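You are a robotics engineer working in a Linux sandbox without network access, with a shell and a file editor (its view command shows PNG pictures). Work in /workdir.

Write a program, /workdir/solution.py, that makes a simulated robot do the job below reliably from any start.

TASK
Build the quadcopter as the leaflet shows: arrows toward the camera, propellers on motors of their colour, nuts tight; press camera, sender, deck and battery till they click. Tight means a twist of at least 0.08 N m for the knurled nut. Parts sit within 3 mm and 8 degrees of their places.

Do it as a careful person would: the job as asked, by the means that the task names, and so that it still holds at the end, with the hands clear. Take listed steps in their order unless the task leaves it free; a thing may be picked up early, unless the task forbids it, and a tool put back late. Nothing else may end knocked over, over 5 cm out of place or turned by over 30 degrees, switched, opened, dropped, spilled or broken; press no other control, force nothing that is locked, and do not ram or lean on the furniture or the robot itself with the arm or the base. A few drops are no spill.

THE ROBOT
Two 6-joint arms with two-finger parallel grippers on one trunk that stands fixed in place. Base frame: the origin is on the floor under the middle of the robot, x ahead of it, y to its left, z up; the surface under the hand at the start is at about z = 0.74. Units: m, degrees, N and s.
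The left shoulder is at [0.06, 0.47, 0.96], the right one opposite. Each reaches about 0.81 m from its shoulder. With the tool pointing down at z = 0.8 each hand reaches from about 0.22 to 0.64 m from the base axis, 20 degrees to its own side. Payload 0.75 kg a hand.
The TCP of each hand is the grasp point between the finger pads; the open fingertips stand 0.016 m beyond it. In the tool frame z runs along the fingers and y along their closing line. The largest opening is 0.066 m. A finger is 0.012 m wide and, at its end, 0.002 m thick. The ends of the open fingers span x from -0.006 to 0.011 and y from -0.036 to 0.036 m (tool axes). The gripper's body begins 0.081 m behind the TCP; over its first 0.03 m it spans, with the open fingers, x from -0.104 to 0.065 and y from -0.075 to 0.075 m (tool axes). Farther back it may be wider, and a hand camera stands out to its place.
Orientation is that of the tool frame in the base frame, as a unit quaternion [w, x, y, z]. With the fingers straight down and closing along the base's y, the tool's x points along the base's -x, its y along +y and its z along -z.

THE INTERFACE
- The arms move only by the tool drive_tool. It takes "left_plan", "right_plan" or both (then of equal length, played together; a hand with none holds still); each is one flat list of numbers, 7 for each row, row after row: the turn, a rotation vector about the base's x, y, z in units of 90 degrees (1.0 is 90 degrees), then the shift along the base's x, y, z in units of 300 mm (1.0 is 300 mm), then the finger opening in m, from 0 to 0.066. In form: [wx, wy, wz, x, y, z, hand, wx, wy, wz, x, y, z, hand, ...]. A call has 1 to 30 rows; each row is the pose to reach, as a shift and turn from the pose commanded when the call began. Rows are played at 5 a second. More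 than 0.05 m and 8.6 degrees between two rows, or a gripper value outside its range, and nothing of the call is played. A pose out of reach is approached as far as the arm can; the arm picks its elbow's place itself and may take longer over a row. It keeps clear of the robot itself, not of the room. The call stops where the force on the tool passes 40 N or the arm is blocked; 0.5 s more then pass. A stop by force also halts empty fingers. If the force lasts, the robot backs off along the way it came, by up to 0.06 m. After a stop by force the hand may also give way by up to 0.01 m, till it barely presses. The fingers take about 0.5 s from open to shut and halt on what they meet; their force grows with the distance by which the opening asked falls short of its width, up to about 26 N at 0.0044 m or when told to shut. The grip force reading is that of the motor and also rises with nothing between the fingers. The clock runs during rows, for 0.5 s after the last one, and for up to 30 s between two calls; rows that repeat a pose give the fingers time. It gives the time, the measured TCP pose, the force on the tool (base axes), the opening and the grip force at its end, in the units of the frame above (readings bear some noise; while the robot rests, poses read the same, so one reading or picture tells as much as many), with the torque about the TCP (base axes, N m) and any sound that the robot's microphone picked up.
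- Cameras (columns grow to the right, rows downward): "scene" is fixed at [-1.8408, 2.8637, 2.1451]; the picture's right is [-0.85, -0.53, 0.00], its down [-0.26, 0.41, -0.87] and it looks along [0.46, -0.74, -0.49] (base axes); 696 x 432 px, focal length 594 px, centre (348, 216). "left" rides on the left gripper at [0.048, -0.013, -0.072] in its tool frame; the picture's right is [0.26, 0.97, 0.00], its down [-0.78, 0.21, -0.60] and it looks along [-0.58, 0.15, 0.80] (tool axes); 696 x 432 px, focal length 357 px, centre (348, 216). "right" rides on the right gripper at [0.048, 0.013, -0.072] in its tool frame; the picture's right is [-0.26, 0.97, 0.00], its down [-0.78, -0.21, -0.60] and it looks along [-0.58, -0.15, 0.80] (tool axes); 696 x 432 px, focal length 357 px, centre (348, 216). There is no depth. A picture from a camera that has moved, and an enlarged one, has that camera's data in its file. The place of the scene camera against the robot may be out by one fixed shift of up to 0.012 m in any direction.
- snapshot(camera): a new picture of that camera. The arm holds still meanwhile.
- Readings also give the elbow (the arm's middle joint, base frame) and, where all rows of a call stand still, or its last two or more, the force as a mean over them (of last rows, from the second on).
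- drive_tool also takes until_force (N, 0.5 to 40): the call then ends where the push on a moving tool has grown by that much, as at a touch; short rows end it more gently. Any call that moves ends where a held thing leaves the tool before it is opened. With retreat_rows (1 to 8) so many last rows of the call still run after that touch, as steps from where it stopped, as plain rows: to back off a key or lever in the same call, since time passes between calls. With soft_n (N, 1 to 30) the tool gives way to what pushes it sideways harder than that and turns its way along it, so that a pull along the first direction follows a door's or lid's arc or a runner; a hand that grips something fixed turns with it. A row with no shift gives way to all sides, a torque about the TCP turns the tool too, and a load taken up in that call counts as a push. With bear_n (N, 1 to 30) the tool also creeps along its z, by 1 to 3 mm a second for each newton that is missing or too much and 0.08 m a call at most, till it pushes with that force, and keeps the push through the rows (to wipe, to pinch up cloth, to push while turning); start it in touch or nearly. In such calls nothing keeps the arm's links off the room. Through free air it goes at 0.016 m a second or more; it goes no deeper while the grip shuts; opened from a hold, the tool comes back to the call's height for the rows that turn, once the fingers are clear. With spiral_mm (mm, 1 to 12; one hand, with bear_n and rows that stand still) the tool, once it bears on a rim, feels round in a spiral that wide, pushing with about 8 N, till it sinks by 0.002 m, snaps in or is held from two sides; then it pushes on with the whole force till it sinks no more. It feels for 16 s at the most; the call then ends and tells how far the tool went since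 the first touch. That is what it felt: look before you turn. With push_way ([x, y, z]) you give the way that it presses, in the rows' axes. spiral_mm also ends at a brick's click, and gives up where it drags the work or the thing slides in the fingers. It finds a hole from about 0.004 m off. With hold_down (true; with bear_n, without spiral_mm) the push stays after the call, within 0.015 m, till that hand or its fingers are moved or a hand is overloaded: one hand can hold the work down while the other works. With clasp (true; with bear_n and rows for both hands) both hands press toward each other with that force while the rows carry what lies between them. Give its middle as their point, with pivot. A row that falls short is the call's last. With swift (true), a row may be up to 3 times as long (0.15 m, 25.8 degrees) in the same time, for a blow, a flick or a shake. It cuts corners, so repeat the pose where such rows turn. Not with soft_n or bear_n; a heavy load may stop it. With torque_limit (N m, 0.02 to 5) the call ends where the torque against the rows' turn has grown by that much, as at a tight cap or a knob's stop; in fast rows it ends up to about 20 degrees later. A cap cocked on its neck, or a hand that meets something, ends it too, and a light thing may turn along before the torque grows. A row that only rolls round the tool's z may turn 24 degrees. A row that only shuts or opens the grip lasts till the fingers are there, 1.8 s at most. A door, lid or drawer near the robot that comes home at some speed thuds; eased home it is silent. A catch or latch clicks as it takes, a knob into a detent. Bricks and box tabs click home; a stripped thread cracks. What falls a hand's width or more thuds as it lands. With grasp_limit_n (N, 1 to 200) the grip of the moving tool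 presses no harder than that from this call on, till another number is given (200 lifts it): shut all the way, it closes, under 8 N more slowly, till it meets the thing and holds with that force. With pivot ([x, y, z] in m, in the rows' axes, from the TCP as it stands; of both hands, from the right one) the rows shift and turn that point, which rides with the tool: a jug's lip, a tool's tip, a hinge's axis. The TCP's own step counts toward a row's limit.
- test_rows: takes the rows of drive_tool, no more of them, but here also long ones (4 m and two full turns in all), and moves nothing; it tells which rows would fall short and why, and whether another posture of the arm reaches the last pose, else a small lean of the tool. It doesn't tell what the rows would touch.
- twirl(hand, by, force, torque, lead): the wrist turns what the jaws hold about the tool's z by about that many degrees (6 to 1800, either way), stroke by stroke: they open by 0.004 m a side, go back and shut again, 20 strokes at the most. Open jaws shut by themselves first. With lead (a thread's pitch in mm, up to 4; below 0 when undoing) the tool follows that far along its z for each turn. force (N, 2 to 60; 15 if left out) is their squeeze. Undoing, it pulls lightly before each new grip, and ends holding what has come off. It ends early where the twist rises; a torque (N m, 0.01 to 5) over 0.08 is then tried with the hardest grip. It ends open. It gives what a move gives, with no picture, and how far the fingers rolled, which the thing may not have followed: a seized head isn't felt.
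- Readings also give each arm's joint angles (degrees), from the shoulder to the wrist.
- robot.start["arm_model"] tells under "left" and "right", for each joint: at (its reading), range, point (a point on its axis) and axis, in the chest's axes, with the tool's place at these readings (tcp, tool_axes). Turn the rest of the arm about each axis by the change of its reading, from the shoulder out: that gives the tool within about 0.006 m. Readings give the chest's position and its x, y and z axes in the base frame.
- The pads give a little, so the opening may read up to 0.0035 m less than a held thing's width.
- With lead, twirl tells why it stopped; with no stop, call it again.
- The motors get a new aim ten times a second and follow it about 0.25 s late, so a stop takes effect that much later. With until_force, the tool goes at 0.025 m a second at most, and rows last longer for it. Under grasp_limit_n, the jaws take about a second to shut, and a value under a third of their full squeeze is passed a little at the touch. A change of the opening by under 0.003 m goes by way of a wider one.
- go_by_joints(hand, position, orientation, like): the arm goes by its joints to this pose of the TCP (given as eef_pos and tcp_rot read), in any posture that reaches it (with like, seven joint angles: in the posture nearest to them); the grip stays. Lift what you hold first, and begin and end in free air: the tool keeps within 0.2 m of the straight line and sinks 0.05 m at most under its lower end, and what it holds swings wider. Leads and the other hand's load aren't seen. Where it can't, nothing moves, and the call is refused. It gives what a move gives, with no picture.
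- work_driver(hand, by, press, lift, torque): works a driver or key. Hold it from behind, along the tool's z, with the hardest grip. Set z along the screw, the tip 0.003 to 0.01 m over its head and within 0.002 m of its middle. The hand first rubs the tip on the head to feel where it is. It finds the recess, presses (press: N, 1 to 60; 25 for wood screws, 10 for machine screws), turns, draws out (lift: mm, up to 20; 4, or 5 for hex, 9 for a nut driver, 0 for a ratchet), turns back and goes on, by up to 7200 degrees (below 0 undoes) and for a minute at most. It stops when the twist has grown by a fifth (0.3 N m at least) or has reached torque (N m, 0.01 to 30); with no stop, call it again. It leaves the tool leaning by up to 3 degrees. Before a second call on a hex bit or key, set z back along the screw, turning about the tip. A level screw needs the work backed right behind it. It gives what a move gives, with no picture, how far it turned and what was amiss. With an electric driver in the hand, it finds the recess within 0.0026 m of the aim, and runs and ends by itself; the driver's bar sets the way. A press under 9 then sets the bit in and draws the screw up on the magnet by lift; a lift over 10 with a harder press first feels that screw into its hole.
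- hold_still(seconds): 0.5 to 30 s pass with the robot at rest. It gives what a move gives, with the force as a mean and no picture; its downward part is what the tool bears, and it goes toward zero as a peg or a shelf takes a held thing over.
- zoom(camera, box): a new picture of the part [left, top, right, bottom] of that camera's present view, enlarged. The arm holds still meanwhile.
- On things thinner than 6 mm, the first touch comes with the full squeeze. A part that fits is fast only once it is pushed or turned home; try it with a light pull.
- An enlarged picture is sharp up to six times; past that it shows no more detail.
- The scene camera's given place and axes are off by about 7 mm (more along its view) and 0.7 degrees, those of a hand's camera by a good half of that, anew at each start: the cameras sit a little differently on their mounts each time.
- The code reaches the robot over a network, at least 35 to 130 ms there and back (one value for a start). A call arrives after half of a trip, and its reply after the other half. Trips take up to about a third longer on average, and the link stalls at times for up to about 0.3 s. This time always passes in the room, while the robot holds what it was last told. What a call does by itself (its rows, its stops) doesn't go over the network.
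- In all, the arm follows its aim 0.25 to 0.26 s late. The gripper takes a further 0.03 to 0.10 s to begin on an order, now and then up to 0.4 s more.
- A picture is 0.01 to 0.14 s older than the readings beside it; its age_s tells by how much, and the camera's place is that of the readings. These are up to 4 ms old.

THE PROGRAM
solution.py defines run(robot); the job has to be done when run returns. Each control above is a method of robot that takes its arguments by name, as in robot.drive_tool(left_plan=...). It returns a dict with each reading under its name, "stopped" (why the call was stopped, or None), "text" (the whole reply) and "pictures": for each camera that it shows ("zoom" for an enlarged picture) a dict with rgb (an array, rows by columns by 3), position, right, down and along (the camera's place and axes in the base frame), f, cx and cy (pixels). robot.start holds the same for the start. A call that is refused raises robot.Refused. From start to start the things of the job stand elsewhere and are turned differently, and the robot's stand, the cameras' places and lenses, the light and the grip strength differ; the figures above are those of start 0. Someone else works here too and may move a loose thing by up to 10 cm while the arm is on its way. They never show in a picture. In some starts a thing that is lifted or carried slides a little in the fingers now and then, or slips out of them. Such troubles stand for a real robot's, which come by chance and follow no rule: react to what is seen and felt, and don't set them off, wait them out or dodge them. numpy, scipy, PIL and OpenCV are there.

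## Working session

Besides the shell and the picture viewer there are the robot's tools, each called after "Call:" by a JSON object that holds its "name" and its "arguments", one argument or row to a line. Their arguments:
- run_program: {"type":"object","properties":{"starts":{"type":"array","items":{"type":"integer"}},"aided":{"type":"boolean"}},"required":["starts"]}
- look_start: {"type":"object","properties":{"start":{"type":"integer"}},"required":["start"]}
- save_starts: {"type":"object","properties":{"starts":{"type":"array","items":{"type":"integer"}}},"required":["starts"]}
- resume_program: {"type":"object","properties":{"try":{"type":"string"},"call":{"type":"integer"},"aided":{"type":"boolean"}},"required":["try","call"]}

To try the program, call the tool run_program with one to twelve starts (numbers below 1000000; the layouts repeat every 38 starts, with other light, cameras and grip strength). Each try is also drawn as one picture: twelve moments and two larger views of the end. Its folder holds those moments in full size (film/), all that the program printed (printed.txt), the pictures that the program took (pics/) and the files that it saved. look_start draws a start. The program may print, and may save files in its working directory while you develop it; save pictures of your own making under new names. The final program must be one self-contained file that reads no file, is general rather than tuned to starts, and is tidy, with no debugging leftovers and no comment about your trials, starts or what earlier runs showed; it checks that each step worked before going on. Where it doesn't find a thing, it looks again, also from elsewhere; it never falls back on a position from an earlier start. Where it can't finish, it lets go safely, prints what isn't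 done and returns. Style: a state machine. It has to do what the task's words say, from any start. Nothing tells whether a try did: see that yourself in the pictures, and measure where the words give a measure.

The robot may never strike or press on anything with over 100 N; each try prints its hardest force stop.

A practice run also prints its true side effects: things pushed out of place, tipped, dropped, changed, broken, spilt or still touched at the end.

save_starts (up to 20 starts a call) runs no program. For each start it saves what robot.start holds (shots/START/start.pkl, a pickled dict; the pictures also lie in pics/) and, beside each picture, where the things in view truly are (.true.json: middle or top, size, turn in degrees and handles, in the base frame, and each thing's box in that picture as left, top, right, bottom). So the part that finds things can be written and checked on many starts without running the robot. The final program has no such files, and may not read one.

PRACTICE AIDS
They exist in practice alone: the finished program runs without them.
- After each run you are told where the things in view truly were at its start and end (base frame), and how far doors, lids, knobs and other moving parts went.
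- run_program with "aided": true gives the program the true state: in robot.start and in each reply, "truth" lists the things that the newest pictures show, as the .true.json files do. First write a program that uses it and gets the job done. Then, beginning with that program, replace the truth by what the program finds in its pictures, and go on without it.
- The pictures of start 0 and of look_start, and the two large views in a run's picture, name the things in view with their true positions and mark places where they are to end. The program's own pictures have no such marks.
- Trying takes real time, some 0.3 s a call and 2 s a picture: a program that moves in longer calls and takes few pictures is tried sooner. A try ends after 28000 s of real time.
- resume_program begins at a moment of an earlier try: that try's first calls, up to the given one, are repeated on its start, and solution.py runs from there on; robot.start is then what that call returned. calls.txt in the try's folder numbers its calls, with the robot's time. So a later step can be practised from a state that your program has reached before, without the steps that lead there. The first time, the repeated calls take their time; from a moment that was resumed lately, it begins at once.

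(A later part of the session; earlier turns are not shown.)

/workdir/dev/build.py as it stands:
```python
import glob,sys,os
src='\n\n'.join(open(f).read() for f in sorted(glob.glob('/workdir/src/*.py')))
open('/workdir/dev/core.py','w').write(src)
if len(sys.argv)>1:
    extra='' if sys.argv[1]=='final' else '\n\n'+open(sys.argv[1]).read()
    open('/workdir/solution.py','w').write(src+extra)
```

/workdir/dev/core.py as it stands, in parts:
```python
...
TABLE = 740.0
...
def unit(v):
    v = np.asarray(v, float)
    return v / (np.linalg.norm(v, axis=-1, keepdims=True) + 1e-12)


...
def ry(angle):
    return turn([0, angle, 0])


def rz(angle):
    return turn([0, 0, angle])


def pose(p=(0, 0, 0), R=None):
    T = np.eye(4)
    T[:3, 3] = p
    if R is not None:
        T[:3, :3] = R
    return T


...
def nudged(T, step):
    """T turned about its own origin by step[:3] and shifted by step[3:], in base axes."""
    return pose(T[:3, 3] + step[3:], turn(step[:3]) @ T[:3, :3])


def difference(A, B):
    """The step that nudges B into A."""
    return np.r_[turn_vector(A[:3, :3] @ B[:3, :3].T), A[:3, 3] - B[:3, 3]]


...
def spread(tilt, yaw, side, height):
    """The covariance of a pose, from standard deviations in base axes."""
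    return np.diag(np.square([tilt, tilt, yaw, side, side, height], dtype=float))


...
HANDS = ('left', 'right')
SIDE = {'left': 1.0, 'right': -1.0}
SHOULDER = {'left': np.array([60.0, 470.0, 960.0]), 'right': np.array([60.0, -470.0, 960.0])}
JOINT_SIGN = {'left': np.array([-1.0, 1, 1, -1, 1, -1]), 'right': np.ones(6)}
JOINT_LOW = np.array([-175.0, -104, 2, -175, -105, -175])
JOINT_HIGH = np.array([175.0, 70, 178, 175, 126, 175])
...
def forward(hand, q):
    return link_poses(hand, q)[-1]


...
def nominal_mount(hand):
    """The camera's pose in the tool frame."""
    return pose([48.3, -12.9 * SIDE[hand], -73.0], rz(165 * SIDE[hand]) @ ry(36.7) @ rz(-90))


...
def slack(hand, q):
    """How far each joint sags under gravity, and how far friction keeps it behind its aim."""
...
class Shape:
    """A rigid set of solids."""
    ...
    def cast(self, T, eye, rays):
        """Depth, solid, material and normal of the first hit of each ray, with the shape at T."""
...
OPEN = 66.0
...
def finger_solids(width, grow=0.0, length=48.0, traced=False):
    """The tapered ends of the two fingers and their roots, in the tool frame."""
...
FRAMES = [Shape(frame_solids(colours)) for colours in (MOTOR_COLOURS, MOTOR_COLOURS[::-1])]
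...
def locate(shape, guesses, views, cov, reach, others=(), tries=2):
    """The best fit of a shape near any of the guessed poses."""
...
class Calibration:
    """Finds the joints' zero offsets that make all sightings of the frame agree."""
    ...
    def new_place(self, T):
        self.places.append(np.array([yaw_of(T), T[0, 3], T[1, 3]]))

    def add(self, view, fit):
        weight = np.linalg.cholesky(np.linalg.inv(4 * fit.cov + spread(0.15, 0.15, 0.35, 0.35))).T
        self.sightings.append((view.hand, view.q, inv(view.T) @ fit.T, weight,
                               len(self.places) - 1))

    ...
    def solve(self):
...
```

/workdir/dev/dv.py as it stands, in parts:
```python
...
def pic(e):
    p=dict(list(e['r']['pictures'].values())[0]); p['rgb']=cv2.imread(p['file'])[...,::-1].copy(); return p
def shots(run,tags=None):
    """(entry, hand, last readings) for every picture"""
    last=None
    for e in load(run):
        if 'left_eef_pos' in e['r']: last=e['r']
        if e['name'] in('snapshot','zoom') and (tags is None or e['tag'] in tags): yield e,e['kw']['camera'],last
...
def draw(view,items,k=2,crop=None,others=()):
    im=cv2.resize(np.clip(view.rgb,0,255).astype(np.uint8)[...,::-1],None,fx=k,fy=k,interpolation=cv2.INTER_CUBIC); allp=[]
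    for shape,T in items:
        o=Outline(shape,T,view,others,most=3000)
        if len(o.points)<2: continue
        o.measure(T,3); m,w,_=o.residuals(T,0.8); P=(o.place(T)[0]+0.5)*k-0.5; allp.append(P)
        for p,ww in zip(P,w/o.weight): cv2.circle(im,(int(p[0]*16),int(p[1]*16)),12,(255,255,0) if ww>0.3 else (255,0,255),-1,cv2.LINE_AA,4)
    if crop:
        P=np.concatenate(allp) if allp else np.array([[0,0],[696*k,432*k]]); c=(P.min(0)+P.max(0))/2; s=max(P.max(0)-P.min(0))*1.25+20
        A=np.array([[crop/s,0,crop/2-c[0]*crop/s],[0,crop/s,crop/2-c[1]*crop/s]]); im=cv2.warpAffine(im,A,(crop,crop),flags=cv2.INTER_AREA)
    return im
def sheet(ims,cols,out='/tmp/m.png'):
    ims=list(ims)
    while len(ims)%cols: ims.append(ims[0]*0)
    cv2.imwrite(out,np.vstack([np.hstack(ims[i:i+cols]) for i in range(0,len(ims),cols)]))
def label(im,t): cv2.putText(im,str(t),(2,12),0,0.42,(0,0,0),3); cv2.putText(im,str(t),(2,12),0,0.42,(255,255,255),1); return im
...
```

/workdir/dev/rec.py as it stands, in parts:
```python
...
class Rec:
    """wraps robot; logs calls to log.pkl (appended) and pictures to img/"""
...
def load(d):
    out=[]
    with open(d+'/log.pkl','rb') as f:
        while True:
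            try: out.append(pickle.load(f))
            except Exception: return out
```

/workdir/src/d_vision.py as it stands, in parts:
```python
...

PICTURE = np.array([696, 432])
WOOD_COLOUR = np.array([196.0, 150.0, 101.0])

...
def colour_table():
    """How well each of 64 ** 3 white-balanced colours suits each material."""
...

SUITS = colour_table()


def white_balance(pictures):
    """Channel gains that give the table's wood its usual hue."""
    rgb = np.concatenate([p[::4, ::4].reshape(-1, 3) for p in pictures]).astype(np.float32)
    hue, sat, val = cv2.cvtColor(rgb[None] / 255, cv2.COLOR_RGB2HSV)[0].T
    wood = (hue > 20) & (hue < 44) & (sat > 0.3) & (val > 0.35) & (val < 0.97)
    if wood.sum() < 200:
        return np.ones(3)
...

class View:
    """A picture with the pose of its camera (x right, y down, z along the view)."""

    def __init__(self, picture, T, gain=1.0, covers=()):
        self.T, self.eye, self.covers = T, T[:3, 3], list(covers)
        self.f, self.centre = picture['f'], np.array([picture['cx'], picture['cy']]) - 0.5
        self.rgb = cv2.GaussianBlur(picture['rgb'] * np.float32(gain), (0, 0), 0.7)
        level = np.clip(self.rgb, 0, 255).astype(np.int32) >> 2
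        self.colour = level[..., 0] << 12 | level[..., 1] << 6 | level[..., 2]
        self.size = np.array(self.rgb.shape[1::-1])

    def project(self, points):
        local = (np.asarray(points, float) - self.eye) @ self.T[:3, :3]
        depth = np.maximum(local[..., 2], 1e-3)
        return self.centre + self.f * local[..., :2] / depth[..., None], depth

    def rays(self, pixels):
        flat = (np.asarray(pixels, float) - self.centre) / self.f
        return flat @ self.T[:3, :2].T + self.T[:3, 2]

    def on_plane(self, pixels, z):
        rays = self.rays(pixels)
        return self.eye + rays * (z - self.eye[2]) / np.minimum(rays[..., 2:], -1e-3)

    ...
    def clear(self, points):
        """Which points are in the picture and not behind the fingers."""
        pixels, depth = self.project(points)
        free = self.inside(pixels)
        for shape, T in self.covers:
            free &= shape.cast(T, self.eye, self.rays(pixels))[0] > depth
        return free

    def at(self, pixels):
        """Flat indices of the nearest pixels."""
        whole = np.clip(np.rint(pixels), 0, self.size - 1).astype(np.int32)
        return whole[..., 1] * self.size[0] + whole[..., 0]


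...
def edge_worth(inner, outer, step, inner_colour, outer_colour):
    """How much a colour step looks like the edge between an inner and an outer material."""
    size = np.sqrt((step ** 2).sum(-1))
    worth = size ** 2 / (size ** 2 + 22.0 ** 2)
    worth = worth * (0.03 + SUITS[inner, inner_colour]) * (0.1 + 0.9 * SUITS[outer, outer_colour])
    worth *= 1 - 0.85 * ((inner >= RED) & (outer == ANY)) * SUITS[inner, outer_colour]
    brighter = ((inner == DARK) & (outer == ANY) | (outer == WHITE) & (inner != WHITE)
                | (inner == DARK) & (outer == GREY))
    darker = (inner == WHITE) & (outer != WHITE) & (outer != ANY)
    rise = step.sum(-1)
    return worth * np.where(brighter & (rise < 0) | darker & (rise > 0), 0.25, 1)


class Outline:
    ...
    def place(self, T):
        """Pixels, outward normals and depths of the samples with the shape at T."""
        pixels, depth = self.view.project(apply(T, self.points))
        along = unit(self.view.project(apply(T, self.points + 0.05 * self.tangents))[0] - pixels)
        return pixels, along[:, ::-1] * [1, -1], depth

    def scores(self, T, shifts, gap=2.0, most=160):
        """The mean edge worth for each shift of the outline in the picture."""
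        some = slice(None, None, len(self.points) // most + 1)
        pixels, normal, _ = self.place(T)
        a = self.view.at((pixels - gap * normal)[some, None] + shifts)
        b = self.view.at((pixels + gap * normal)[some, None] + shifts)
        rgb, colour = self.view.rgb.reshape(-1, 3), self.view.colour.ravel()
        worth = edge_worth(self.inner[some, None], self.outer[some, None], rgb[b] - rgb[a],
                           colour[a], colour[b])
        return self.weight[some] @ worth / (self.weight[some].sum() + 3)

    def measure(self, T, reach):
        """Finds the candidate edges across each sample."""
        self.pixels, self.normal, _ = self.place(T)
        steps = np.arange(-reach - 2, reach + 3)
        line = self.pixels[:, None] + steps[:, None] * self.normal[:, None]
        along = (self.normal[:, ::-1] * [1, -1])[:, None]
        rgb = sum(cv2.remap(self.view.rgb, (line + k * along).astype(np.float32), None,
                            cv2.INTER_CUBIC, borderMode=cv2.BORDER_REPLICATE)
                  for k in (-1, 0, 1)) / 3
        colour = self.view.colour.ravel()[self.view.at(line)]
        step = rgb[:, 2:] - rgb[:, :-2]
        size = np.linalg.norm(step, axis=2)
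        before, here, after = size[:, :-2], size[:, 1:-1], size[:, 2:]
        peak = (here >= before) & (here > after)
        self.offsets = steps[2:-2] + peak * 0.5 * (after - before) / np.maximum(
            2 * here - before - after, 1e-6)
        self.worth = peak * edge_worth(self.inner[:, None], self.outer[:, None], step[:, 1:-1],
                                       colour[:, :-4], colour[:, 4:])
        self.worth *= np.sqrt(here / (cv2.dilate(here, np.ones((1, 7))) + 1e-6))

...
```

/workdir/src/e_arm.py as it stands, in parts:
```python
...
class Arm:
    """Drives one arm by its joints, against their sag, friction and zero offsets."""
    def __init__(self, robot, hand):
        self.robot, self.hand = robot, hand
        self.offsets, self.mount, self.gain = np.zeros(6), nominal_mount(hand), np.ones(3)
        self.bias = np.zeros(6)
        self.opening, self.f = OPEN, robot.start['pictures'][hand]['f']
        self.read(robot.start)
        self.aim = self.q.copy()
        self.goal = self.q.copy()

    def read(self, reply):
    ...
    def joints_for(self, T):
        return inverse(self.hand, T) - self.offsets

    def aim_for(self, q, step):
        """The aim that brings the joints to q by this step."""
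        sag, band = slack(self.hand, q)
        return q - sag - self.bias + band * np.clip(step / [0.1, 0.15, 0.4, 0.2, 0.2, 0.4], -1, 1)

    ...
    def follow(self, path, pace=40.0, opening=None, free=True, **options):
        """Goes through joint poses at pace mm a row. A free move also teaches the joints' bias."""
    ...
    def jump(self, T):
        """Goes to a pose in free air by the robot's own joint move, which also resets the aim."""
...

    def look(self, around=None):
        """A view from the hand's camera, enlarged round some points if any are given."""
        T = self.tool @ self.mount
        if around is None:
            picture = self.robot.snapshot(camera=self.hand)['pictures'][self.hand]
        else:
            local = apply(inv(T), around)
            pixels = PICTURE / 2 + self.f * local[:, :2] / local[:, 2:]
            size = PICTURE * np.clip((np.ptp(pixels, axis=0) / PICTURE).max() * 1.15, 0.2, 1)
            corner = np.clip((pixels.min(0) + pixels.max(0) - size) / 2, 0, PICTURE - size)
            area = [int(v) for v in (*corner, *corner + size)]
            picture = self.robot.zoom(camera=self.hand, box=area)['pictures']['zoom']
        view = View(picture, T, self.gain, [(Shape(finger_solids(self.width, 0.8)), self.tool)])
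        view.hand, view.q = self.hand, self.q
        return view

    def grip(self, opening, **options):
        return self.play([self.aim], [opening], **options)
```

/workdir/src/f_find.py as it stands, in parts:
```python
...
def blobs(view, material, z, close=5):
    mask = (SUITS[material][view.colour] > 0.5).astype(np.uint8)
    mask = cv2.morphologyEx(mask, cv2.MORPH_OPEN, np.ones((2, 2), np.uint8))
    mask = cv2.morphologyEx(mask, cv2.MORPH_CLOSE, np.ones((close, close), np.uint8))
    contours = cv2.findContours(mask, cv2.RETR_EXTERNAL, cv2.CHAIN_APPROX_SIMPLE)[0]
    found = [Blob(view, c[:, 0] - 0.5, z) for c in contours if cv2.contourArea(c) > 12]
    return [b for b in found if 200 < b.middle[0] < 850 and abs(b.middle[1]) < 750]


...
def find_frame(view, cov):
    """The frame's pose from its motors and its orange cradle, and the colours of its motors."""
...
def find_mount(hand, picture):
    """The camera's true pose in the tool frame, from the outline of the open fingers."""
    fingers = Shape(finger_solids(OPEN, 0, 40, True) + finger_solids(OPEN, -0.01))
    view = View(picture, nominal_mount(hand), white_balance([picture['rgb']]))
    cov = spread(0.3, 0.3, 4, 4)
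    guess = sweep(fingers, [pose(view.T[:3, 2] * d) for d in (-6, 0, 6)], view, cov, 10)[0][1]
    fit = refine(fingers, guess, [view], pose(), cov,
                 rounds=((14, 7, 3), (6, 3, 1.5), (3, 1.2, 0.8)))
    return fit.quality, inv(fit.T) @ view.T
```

```bash
cd /workdir; mkdir -p old && cp -r src old/src_ctx2 && python - <<'E'
import re
f='src/d_vision.py'; s=open(f).read()
a=s.index('class View:'); b=s.index('    def project(self, points)')
s=s[:a]+'''class View:
    """A hand camera's picture with that camera's pose (x right, y down, z along the view)."""

    def __init__(self, picture, gain, mount, tool, fingers=None):
        self.f, self.centre = picture['f'], np.array([picture['cx'], picture['cy']]) - 0.5
        self.rgb = cv2.convertScaleAbs(
            cv2.GaussianBlur(picture['rgb'] * np.float32(gain), (0, 0), 0.7))
        self.size = np.array(self.rgb.shape[1::-1])
        self.mount, self.fingers = mount, fingers
        self.move(tool)

    def move(self, tool):
        self.tool, self.T = tool, tool @ self.mount
        self.eye = self.T[:3, 3]

'''+s[b:]
s=s.replace('''        for shape, T in self.covers:
            free &= shape.cast(T, self.eye, self.rays(pixels))[0] > depth
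''','''        if self.fingers:
            free[free] = self.fingers.cast(self.tool, self.eye, self.rays(pixels[free]))[0] > depth[free]
''')
s=s.replace('''        """Flat indices of the nearest pixels."""
        whole = np.clip(np.rint(pixels), 0, self.size - 1).astype(np.int32)
        return whole[..., 1] * self.size[0] + whole[..., 0]
''','''        """The colours of the nearest pixels."""
        whole = np.clip(np.rint(pixels), 0, self.size - 1).astype(np.int32)
        return self.rgb.reshape(-1, 3)[whole[..., 1] * self.size[0] + whole[..., 0]]
''')
s=s.replace('''SUITS = colour_table()

''','''SUITS = colour_table()


def suits(material, rgb):
    """How well colours suit a material, from 0 to 1."""
    level = rgb.astype(np.int32) >> 2
    return SUITS[material, level[..., 0] << 12 | level[..., 1] << 6 | level[..., 2]]

''')
s=s.replace('SUITS[inner, inner_colour]','suits(inner, inner_colour)').replace('SUITS[outer, outer_colour]','suits(outer, outer_colour)').replace('SUITS[inner, outer_colour]','suits(inner, outer_colour)')
s=s.replace('''        rgb, colour = self.view.rgb.reshape(-1, 3), self.view.colour.ravel()
        worth = edge_worth(self.inner[some, None], self.outer[some, None], rgb[b] - rgb[a],
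                           colour[a], colour[b])
''','''        worth = edge_worth(self.inner[some, None], self.outer[some, None], np.float32(b) - a, a, b)
''')
s=s.replace('''        rgb = sum(cv2.remap(self.view.rgb, (line + k * along).astype(np.float32), None,
                            cv2.INTER_CUBIC, borderMode=cv2.BORDER_REPLICATE)
                  for k in (-1, 0, 1)) / 3
        colour = self.view.colour.ravel()[self.view.at(line)]
''','''        rgb = sum(np.float32(cv2.remap(self.view.rgb, np.float32(line + k * along), None,
                                       cv2.INTER_CUBIC, borderMode=cv2.BORDER_REPLICATE))
                  for k in (-1, 0, 1)) / 3
        colour = self.view.at(line)
''')
s=s.replace("PICTURE = np.array([696, 432])\n","")
open(f,'w').write(s)
f='src/f_find.py'; s=open(f).read()
s=s.replace("SUITS[material][view.colour]","suits(material, view.rgb)")
s=s.replace("View(picture, nominal_mount(hand), white_balance([picture['rgb']]))","View(picture, white_balance([picture['rgb']]), nominal_mount(hand), pose())")
open(f,'w').write(s)
f='src/e_arm.py'; s=open(f).read()
a=s.index('    def look(self'); b=s.index('    def grip(self')
s=s[:a]+'''    def look(self):
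        picture = self.robot.snapshot(camera=self.hand)['pictures'][self.hand]
        view = View(picture, self.gain, self.mount, self.tool, Shape(finger_solids(self.width, 0.8)))
        view.hand, view.q = self.hand, self.q
        return view

'''+s[b:]
s=s.replace("self.opening, self.f = OPEN, robot.start['pictures'][hand]['f']","self.opening = OPEN")
s=s.replace('''                self.aim = self.q.copy()
                return False''','''                self.aim = self.aim_for(self.q, np.zeros(6))
                return False''')
s=s.replace('''    def aim_for(self''','''    def reaches(self, T, bend=38.0):
        """Whether a pose, or each of a stack, is within reach with room to spare."""
        q = self.joints_for(T)
        return ((q > JOINT_LOW + 6) & (q < JOINT_HIGH - 6)).all(-1) & (q[..., 2] > bend) & (
            q[..., 4] > 20) & (np.abs(q[..., 3]) < 80)

    def aim_for(self''')
open(f,'w').write(s)
E
cat > dev/exp_survey.py <<'E'
import sys,time
sys.path.insert(0,'/workdir/dev')
from rec import Rec
np.set_printoptions(precision=2,suppress=True,linewidth=170)
SURVEY=[(0,230,-22),(0,420,-20),(-5,530,-5),(-20,540,0),(-22,430,-20),(-35,270,-22),(-55,380,-20),(-40,480,-15),(-35,610,20),(-48,580,10),(-62,500,-10)]
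BODY=np.array([[x,y,z] for x,z in((-104,-81),(65,-81),(-135,-111),(65,-200),(-135,-200)) for y in(-75,75)]+[[0,y,16] for y in(-36,36)])
def run(robot):
    robot=Rec(robot); sys.stdout=open('out.txt','w',buffering=1)
    arms={h:Arm(robot,h) for h in HANDS}; C=Calibration(arms)
    park={h:pose([300,470*SIDE[h],1020],ry(180)) for h in HANDS}
    for h,a in arms.items():
        p=robot.start['pictures'][h]; q,a.mount=find_mount(h,p); a.gain=white_balance([p['rgb']]); print('mount',q)
        a.follow([a.joints_for(park[h])]); print('park',a.q-a.goal)
    def sight(v):
        f,sw=find_frame(v,spread(3,10,50,10)); print(round(f.quality,2),sw,end=' ')
        if f.quality>.3:
            if not C.places: C.new_place(f.T)
            C.add(v,f); C.solve()
    for h,a in arms.items():
        robot.tag='survey'
        for az,r,p in SURVEY:
            R=rz(az*SIDE[h]); a.follow([a.joints_for(pose(SHOULDER[h]+R@[r,0,30],R@ry(180-p)))]); sight(a.look())
        robot.tag='calib'; F=C.place()
        grid=np.array([(y,p) for y in range(-180,180,10) for p in range(-35,41,5)]); R=np.array([rz(y)@ry(180-p) for y,p in grid]); T=np.tile(np.eye(4),(len(R),1,1)); T[:,:3,:3]=R
        T[:,:3,3]=F[:3,3]-R@(a.mount[:3,3]+240*unit([-.5,.13*SIDE[h],.856])); P=np.einsum('nij,kj->nki',R,BODY)+T[:,None,:3,3]
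        ok=a.reaches(T,25)&(P[...,2]>TABLE+70).all(1)&((P[...,0]<600)|(P[...,2]>1040)).all(1)&((P[...,0]>230)|(P[...,2]>880)).all(1)&(P[...,0]>140).all(1); q=a.joints_for(T)[ok]; grid=grid[ok]
        for k,roll in enumerate(range(-125,126,50)):
            i=np.argmin(np.abs(q[:,5]-roll)+1.5*np.abs(grid[:,1]-(-30,10)[k%2])); a.follow([q[i]]); print('\n',grid[i],q[i],end=' '); sight(a.look())
        print('\n',h,a.offsets,C.doubt.ravel(),np.std(C.misses,0),len(C.misses))
        up=a.q.copy(); up[1]-=12; a.follow([up,a.joints_for(park[h])])
    robot.tag='stop'; a=arms['left']
    A,B=[a.joints_for(pose(p,ry(180))) for p in([330,400,950],[380,0,900])]
    def trip(t):
        for q in(A,B,A,B): a.follow([q],free=False); print(t,a.q-q)
    trip('before'); a.follow([A],until_force=.5,free=False); print(a.stopped); trip('after')
    a.jump(forward('left',A+a.offsets)); trip('jump')
E
python dev/build.py dev/exp_survey.py; sed -i 's/np.clip(view.rgb,0,255).astype(np.uint8)/view.rgb/' dev/dv.py
```

```text
(no output)
```

Call:
{"name": "run_program", "arguments": {
  "starts": [0,10],
  "aided": true
}}

```text
start 0: the program ran to its end; ended at 121 s after 86 calls; force stops 0; side effects: none; picture: runs/016_start0/film.png
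truly, at the start (base frame, m): quadcopter frame middle [0.445, 0.056, 0.763], turned 76.0 degrees; orange stack spacer middle [0.43, 0.265, 0.753], turned -90.0 degrees; blue flight board middle [0.5, 0.265, 0.754], turned -90.0 degrees; purple standoff middle [0.499, 0.497, 0.754], turned -113.0 degrees; purple standoff middle [0.611, 0.346, 0.754], turned -101.0 degrees; blue propeller middle [0.371, -0.297, 0.756], turned -87.0 degrees; green propeller middle [0.503, -0.304, 0.756], turned -98.0 degrees; blue propeller middle [0.569, -0.308, 0.756], turned -89.0 degrees; green propeller middle [0.437, -0.301, 0.756], turned -100.0 degrees; white flight camera middle [0.413, 0.443, 0.754], turned 51.0 degrees; silver video sender middle [0.453, 0.479, 0.762], turned 118.0 degrees; top deck middle [0.51, 0.41, 0.757], turned -90.0 degrees; yellow flight battery middle [0.52, 0.335, 0.759], turned -90.0 degrees; knurled nut middle [0.587, -0.17, 0.75], turned -161.0 degrees; knurled nut middle [0.417, -0.168, 0.75], turned 177.0 degrees; knurled nut middle [0.353, -0.096, 0.746], turned 162.0 degrees
truly, at the end (base frame, m): quadcopter frame middle [0.445, 0.056, 0.763], turned 76.0 degrees; orange stack spacer middle [0.43, 0.265, 0.753], turned -90.0 degrees; purple standoff middle [0.301, 0.059, 0.754], turned -152.0 degrees; purple standoff middle [0.276, 0.261, 0.754], turned -67.0 degrees; blue propeller middle [0.371, -0.297, 0.756], turned -87.0 degrees; blue propeller middle [0.569, -0.308, 0.756], turned -89.0 degrees; top deck middle [0.51, 0.41, 0.757], turned -90.0 degrees; yellow flight battery middle [0.52, 0.335, 0.759], turned -90.0 degrees; knurled nut middle [0.417, -0.168, 0.75], turned 177.0 degrees; knurled nut middle [0.286, -0.184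, 0.746], turned -33.0 degrees; knurled nut middle [0.353, -0.096, 0.746], turned 162.0 degrees; grey propeller tray middle [0.471, -0.278, 0.749], turned -93.0 degrees; grey electronics tray middle [0.455, 0.335, 0.747], turned -90.0 degrees; quadcopter leaflet middle [0.753, 0.067, 0.873], turned -87.0 degrees; yellow duster middle [0.641, -0.544, 0.757], its own corners [[0.704, -0.486, 0.744], [0.755, -0.56, 0.753], [0.523, -0.554, 0.741], [0.655, -0.481, 0.754]], 32% lying open

start 10: the program ran to its end; ended at 119 s after 86 calls; force stops 0; side effects: none; picture: runs/016_start10/film.png
truly, at the start (base frame, m): quadcopter frame middle [0.451, -0.091, 0.763], turned -16.0 degrees; red power board middle [0.36, 0.115, 0.754], turned 0.0 degrees; orange stack spacer middle [0.43, 0.115, 0.753], turned -90.0 degrees; blue flight board middle [0.5, 0.115, 0.754], turned -90.0 degrees; purple standoff middle [0.561, 0.3, 0.758], turned -101.0 degrees; purple standoff middle [0.324, 0.127, 0.749], turned -92.0 degrees; purple standoff middle [0.45, 0.215, 0.758], turned 178.0 degrees; blue propeller middle [0.369, -0.438, 0.756], turned -82.0 degrees; blue propeller middle [0.567, -0.432, 0.756], turned -84.0 degrees; green propeller middle [0.435, -0.436, 0.756], turned -95.0 degrees; white flight camera middle [0.423, 0.339, 0.75], turned -107.0 degrees; silver video sender middle [0.279, 0.188, 0.762], turned 158.0 degrees; top deck middle [0.475, 0.285, 0.755], turned 95.0 degrees; yellow flight battery middle [0.561, 0.194, 0.759], turned -164.0 degrees; knurled nut middle [0.598, -0.089, 0.746], turned -78.0 degrees; grey electronics tray middle [0.455, 0.185, 0.747], turned -90.0 degrees
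truly, at the end (base frame, m): quadcopter frame middle [0.451, -0.091, 0.763], turned -16.0 degrees; red power board middle [0.36, 0.115, 0.754], turned 0.0 degrees; orange stack spacer middle [0.43, 0.115, 0.753], turned -90.0 degrees; blue flight board middle [0.5, 0.115, 0.754], turned -90.0 degrees; blue propeller middle [0.369, -0.438, 0.756], turned -82.0 degrees; green propeller middle [0.501, -0.434, 0.756], turned -93.0 degrees; blue propeller middle [0.567, -0.432, 0.756], turned -84.0 degrees; green propeller middle [0.435, -0.436, 0.756], turned -95.0 degrees; white flight camera middle [0.423, 0.339, 0.75], turned -107.0 degrees; top deck middle [0.475, 0.285, 0.755], turned 95.0 degrees; yellow flight battery middle [0.561, 0.194, 0.759], turned -164.0 degrees; knurled nut middle [0.285, -0.245, 0.746], turned 98.0 degrees; knurled nut middle [0.334, -0.503, 0.75], turned -76.0 degrees; knurled nut middle [0.598, -0.089, 0.746], turned -78.0 degrees; grey electronics tray middle [0.455, 0.185, 0.747], turned -90.0 degrees; grey propeller tray middle [0.467, -0.41, 0.749], turned -88.0 degrees
```

```bash
cd /workdir; cat runs/016_start10/out.txt; tail -14 runs/016_start0/out.txt
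```

```text
mount 0.8747592211034544
park [ 0.92 -0.7  -1.03 -0.89  1.09  1.3 ]
mount 0.7382209231031432
park [-0.05 -0.87 -0.7   0.76  0.49 -0.  ]
0.0 False 0.0 False 0.0 False 0.0 False 0.0 False 0.0 False 0.48 False 0.0 False 0.0 False 0.54 False 0.53 False 
 [100 -35] [ -47.84   55.29   40.35  -21.8    57.16 -138.83] 0.6 False 
 [-10  20] [-68.4   60.36  35.04  17.69  75.98 -60.79] 0.59 False 
 [-40  10] [-59.7   52.78  44.69   3.56  74.58 -19.46] 0.57 False 
 [-70  10] [-53.11  49.74  50.51  -3.04  71.64  18.74] 0.0 False 
 [170 -35] [-62.92  59.21  32.72  29.71  69.6  121.46] 0.58 False 
 [-110   20] [-41.38  60.26  35.25 -19.03  79.1   72.82] 0.52 False 
 left [-0.01 -0.1   0.33  0.03 -1.44 -0.97] [1.   0.09 0.18 0.05 0.12 0.06 1.   1.   1.   2.5  2.5  2.5 ] [0.24 0.09 0.09 0.23 0.32 0.42] 8
0.0 False 0.0 False 0.0 False 0.0 False 0.0 False 0.55 False 0.54 False 0.52 False 0.0 False 0.0 False 0.59 False 
 [-170  -30] [  49.28   26.88   90.41  -29.96   43.62 -124.72] 0.59 False 
 [100  10] [ 32.65  30.23  86.84   8.57  61.33 -73.94] 0.6 False 
 [ 70 -20] [ 48.25  55.75  34.94 -10.06 109.48 -24.39] 0.55 False 
 [30 10] [51.33 23.94 97.7  -6.82 50.81 22.64] 0.0 False 
 [-80 -30] [ 33.83  39.02  68.91  28.84  64.74 100.33] 0.0 False 
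 [-40  10] [ 57.73  53.08  44.54 -12.16  85.45  97.48] 0.0 False 
 right [-0.69  0.24 -0.37  2.17 -1.68  0.71] [0.05 0.09 0.17 0.05 0.12 0.05 0.05 0.08 0.14 0.06 0.09 0.06] [0.25 0.21 0.11 0.64 0.52 0.5 ] 15
before [ 0.2  -0.24  0.12 -0.03 -0.06  0.39]
before [-0.72 -1.07  1.88  0.65 -1.2  -0.39]
before [ 0.18 -0.66 -0.6  -0.25  0.84  0.69]
before [-0.73 -0.24  0.77  0.75 -1.23 -0.29]
stopped in row 1 (left hand): the force on the tool changed by as much as was asked; the commanded pose now lies on the row's line, as far along as the tool got
after [-0.62  0.58 -0.88 -0.04  0.62 -0.11]
after [-0.3  -0.66  1.2  -0.14 -0.48  0.21]
after [-0.69 -0.54 -0.58  0.18  1.54 -0.11]
after [-0.43  1.72 -3.12 -0.15  1.7   0.11]
jump [-0.13 -0.05  0.01 -0.05 -0.06  0.09]
jump [-0.47 -0.67  1.76 -0.23 -1.12 -0.09]
jump [-0.39 -0.08  0.04  0.27  0.01 -0.31]
jump [-0.23 -1.38  2.55 -0.16 -1.32  0.01]
 right [ 1.52  0.3  -0.07 -3.7  -0.69 -4.53] [0.05 0.09 0.16 0.06 0.11 0.06 0.05 0.1  0.19 0.05 0.13 0.06] [0.19 0.29 0.11 0.23 0.4  0.61] 15
before [-0.42 -0.18  0.14  0.24 -0.11 -0.68]
before [-0.49  0.33 -0.35  0.64 -0.14 -0.36]
before [-0.39 -0.12 -0.59  0.27  0.59 -0.68]
before [-0.55  0.25 -0.78  0.82  0.32 -0.66]
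stopped in row 1 (left hand): the force on the tool changed by as much as was asked; the commanded pose now lies on the row's line, as far along as the tool got
after [-0.53  0.55 -1.01 -0.16  1.1  -0.18]
after [-0.62 -0.18  0.43  0.13 -0.25 -0.46]
after [-0.17  0.46 -0.9  -0.29  1.    0.22]
after [-0.32 -0.49  1.32  0.03 -0.47 -0.06]
jump [ 0.07  0.14 -0.08  0.03  0.23  0.12]
jump [-0.26 -0.43  0.82 -0.08 -0.3   0.04]
jump [ 0.24 -0.62  0.64  0.01 -0.15  0.32]
jump [-0.34 -1.1   2.41 -0.18 -1.17 -0.06]
```

```bash
cd /workdir; python - <<'E'
import sys; sys.path.insert(0,'dev')
from dv import *
for run in ('runs/016_start10',):
    L=load(run); Q=lambda r,h:np.array(r[h+'_joint angles'])[[0,1,3,4,5,6]]*JOINT_SIGN[h]
    h='left'; cur=forward(h,Q(L[0]['r'],h)); last=Q(L[0]['r'],h)
    for e in L:
        kw=e['kw']
        if e['name']=='go_by_joints': cur=pose(np.array(kw['position'])*1e3,Rotation.from_quat(np.roll(kw['orientation'],-1)).as_matrix()); r=np.zeros(7)
        elif e['name']=='drive_tool' and 'left_plan' in kw:
            r=np.array(kw[h+'_plan'][-7:]); cur=nudged(cur,np.r_[r[:3]*90,r[3:6]*300])
        else: continue
        q=Q(e['r'],h); sag,band=slack(h,q); est=q-sag+band*np.clip((q-last)/.3,-1,1); last=q
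        print(e['name'][:5],np.r_[r[:3]*90,r[3:6]*300].round(),difference(forward(h,est),cur).round(1))
E
```

```text
drive [ -1.  -2.   0. -32. 352. -12.] [-1.1 -0.6 -0.3 -0.4 -0.   7.9]
drive [  0.  23.   0.  -7.  -1. -32.] [-0.6 -0.8  0.6  1.4  1.4  6.7]
drive [  0.  -2.  -0. 189.  -2.  -0.] [-0.7 -0.5  0.3 -0.8 -0.3  6.2]
drive [ -1. -15.  -5. 108. -47.   1.] [-1.2 -0.6  0.2 -0.5  0.2  2.8]
drive [  -1.   -6.  -15.  -23. -138.   12.] [-1.  -0.4 -0.4 -0.1 -3.6  5.6]
drive [   8.   19.   -2. -110.   26.   -4.] [-1.  -0.6 -0.  -0.4  3.5  9.5]
drive [   1.    2.  -13. -176.    5.   -8.] [-0.8 -0.2  0.3 -1.  -0.1  8.6]
drive [  -1.   -1.  -20.   -2. -159.   -4.] [-1.1  0.6  0.2 -2.   0.4 10.6]
drive [ -3.  -2.  15. 146.   7.   4.] [-1.  -0.1  0.4  1.6  3.4  8.5]
drive [-22. -28.   5. 132. -44.  -1.] [-1.1  0.2 -0.5 -0.9  0.6  7.4]
drive [   7.    8.  -13. -114.  -80.    1.] [-1.2  0.1 -0.5 -3.4 -2.   6.2]
drive [  16.   11.  -15. -151.   -6.   11.] [-1.   0.3 -0.3 -2.5  1.4  6.3]
drive [ -12.   32.  159.  174. -106. -116.] [ 0.7 -0.9  0.6  1.   0.7 10. ]
drive [  46.  -44. -101. -122.  -14.  -46.] [-1.1 -0.6 -0.5 -0.7 -1.4  8.6]
drive [  4.  10. -30.  31.  44.  31.] [-1.4 -0.1  0.2  4.1  0.8  8.8]
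drive [ -0.   0. -30.  33.  32.  -1.] [-1.   0.4  0.1  2.4  1.   7.5]
drive [  43.  -34. -112.   31.  -62.   19.] [1.1 0.4 0.6 1.1 0.9 7.8]
drive [-31.  51.  73.  36.  91. -34.] [-0.2  1.3 -0.2  0.3  2.1  6.5]
drive [  21.   13.  109. -181.  454.  165.] [-0.8 -0.7 -0.   0.1  0.9  9.3]
drive [  0.   0.  -1.  31. -73. -76.] [-1.  -0.5  0.1  0.6  0.3  5.8]
drive [  -0.   -2.    0.   48. -401.  -45.] [-0.8 -0.5 -0.3 -2.5 -0.2  9.5]
drive [ -0.   1.  -0. -47. 402.  51.] [-1.1 -0.7 -0.1  1.  -0.4 11.2]
drive [   0.   -1.    0.   48. -401.  -51.] [-1.  -0.6 -0.4 -0.9 -3.   7.4]
drive [ -0.   1.  -0. -48. 401.  51.] [  -0.5   -1.1    0.2   50.1 -399.5  -46.3]
drive [  0.   2.  -0. -48. 402.  49.] [  -0.9   -1.8   -0.    50.5 -406.   -42.1]
drive [   0.   -1.    0.   47. -402.  -51.] [  -1.1   -1.2   -0.3   45.7 -401.7  -39.9]
drive [ -0.   1.  -1. -47. 402.  51.] [  -0.7   -1.8   -0.2   46.  -404.4  -38.4]
drive [   0.   -0.    1.   47. -403.  -51.] [  -0.9   -1.1   -0.3   47.8 -406.2  -41.1]
go_by [0. 0. 0. 0. 0. 0.] [ 0.2 -0.  -0.3 -0.1 -0.4  0.6]
drive [-0.  0.  0.  1. -1. -2.] [-0.1 -0.2 -0.3 -0.5 -0.9  0.6]
drive [   0.   -0.   -0.   47. -400.  -45.] [-0.2  0.3 -0.4 -6.3 -2.  -2.8]
drive [ -0.  -0.  -0. -48. 401.  47.] [ 0.2 -0.1 -0.2 -0.5 -1.1  0.6]
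drive [  -0.    0.    0.   48. -402.  -47.] [-0.2  0.1 -0.2 -4.   1.3 -0.1]
```

```bash
cd /workdir; python - <<'E'
import sys; sys.path.insert(0,'dev')
from dv import *
L=[(e,h,r) for e,h,r in shots('runs/016_start10',['calib'])]
ims=[label(cv2.resize(pic(e)['rgb'][...,::-1],None,fx=.5,fy=.5,interpolation=cv2.INTER_AREA),h+str(i)) for i,(e,h,r) in enumerate(L)]
sheet(ims,4)
E
```

```text
(no output)
```

View /tmp/m.png

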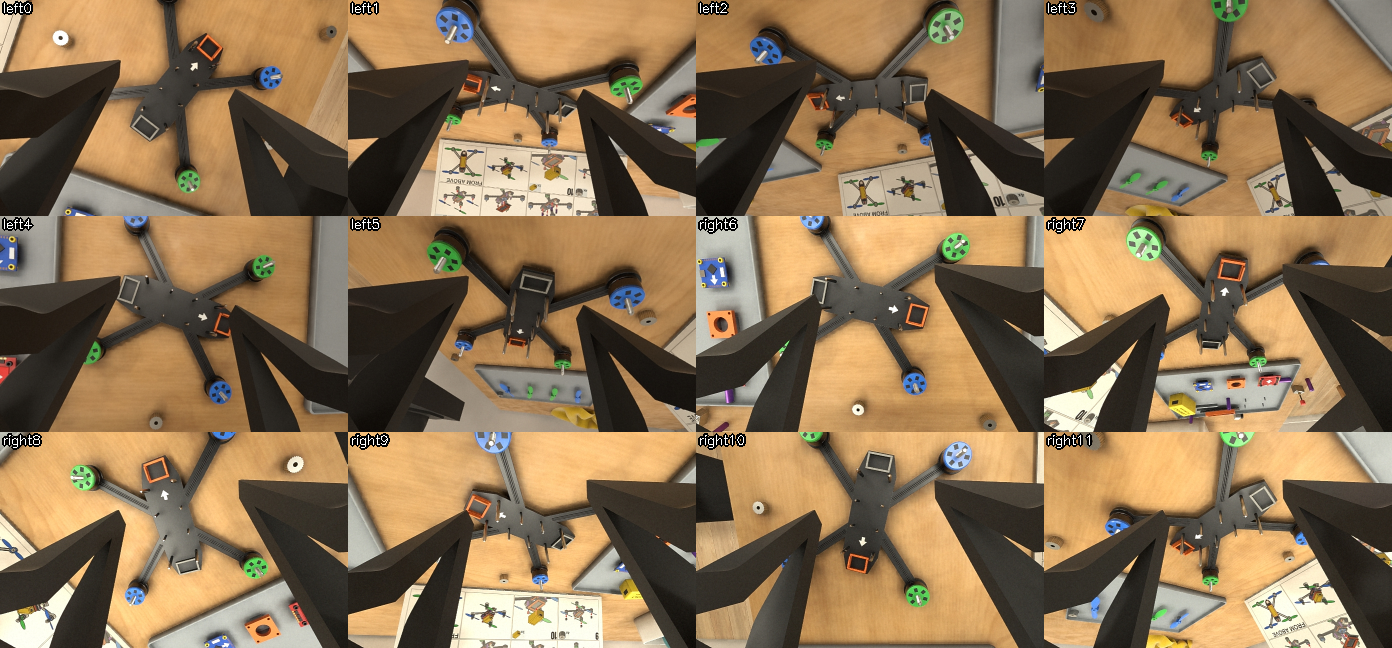

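```bash
cd /workdir; python - <<'E'
f='dev/exp_survey.py'; s=open(f).read()
s=s[:s.index("    robot.tag='stop'")]+"""    for h,a in arms.items():
        q=a.q.copy(); q[0]=75*SIDE[h]; a.follow([q])
"""
s=s.replace("240*unit([-.5,.13*SIDE[h],.856])","280*unit([-.54,.14*SIDE[h],.83])")
s=s.replace("a.follow([a.joints_for(park[h])]); print('park'","a.follow([a.joints_for(park[h])]); a.jump(park[h]); print('park'")
s=s.replace("print(round(f.quality,2),sw,end=' ')","print(round(f.quality,2),int(sw),end=' ')\n        if f.quality<.3 and robot.tag=='calib': f=locate(FRAMES[0],[C.place()],[v],spread(2,3,10,5),15); print('L',round(f.quality,2),end=' ')")
s=s.replace("""        robot.tag='calib'; F""","""        a.follow([a.joints_for(park[h])])
    for h,a in arms.items():
        robot.tag='calib'; F""")
open(f,'w').write(s)
E
python dev/build.py dev/exp_survey.py
```

```text
(no output)
```

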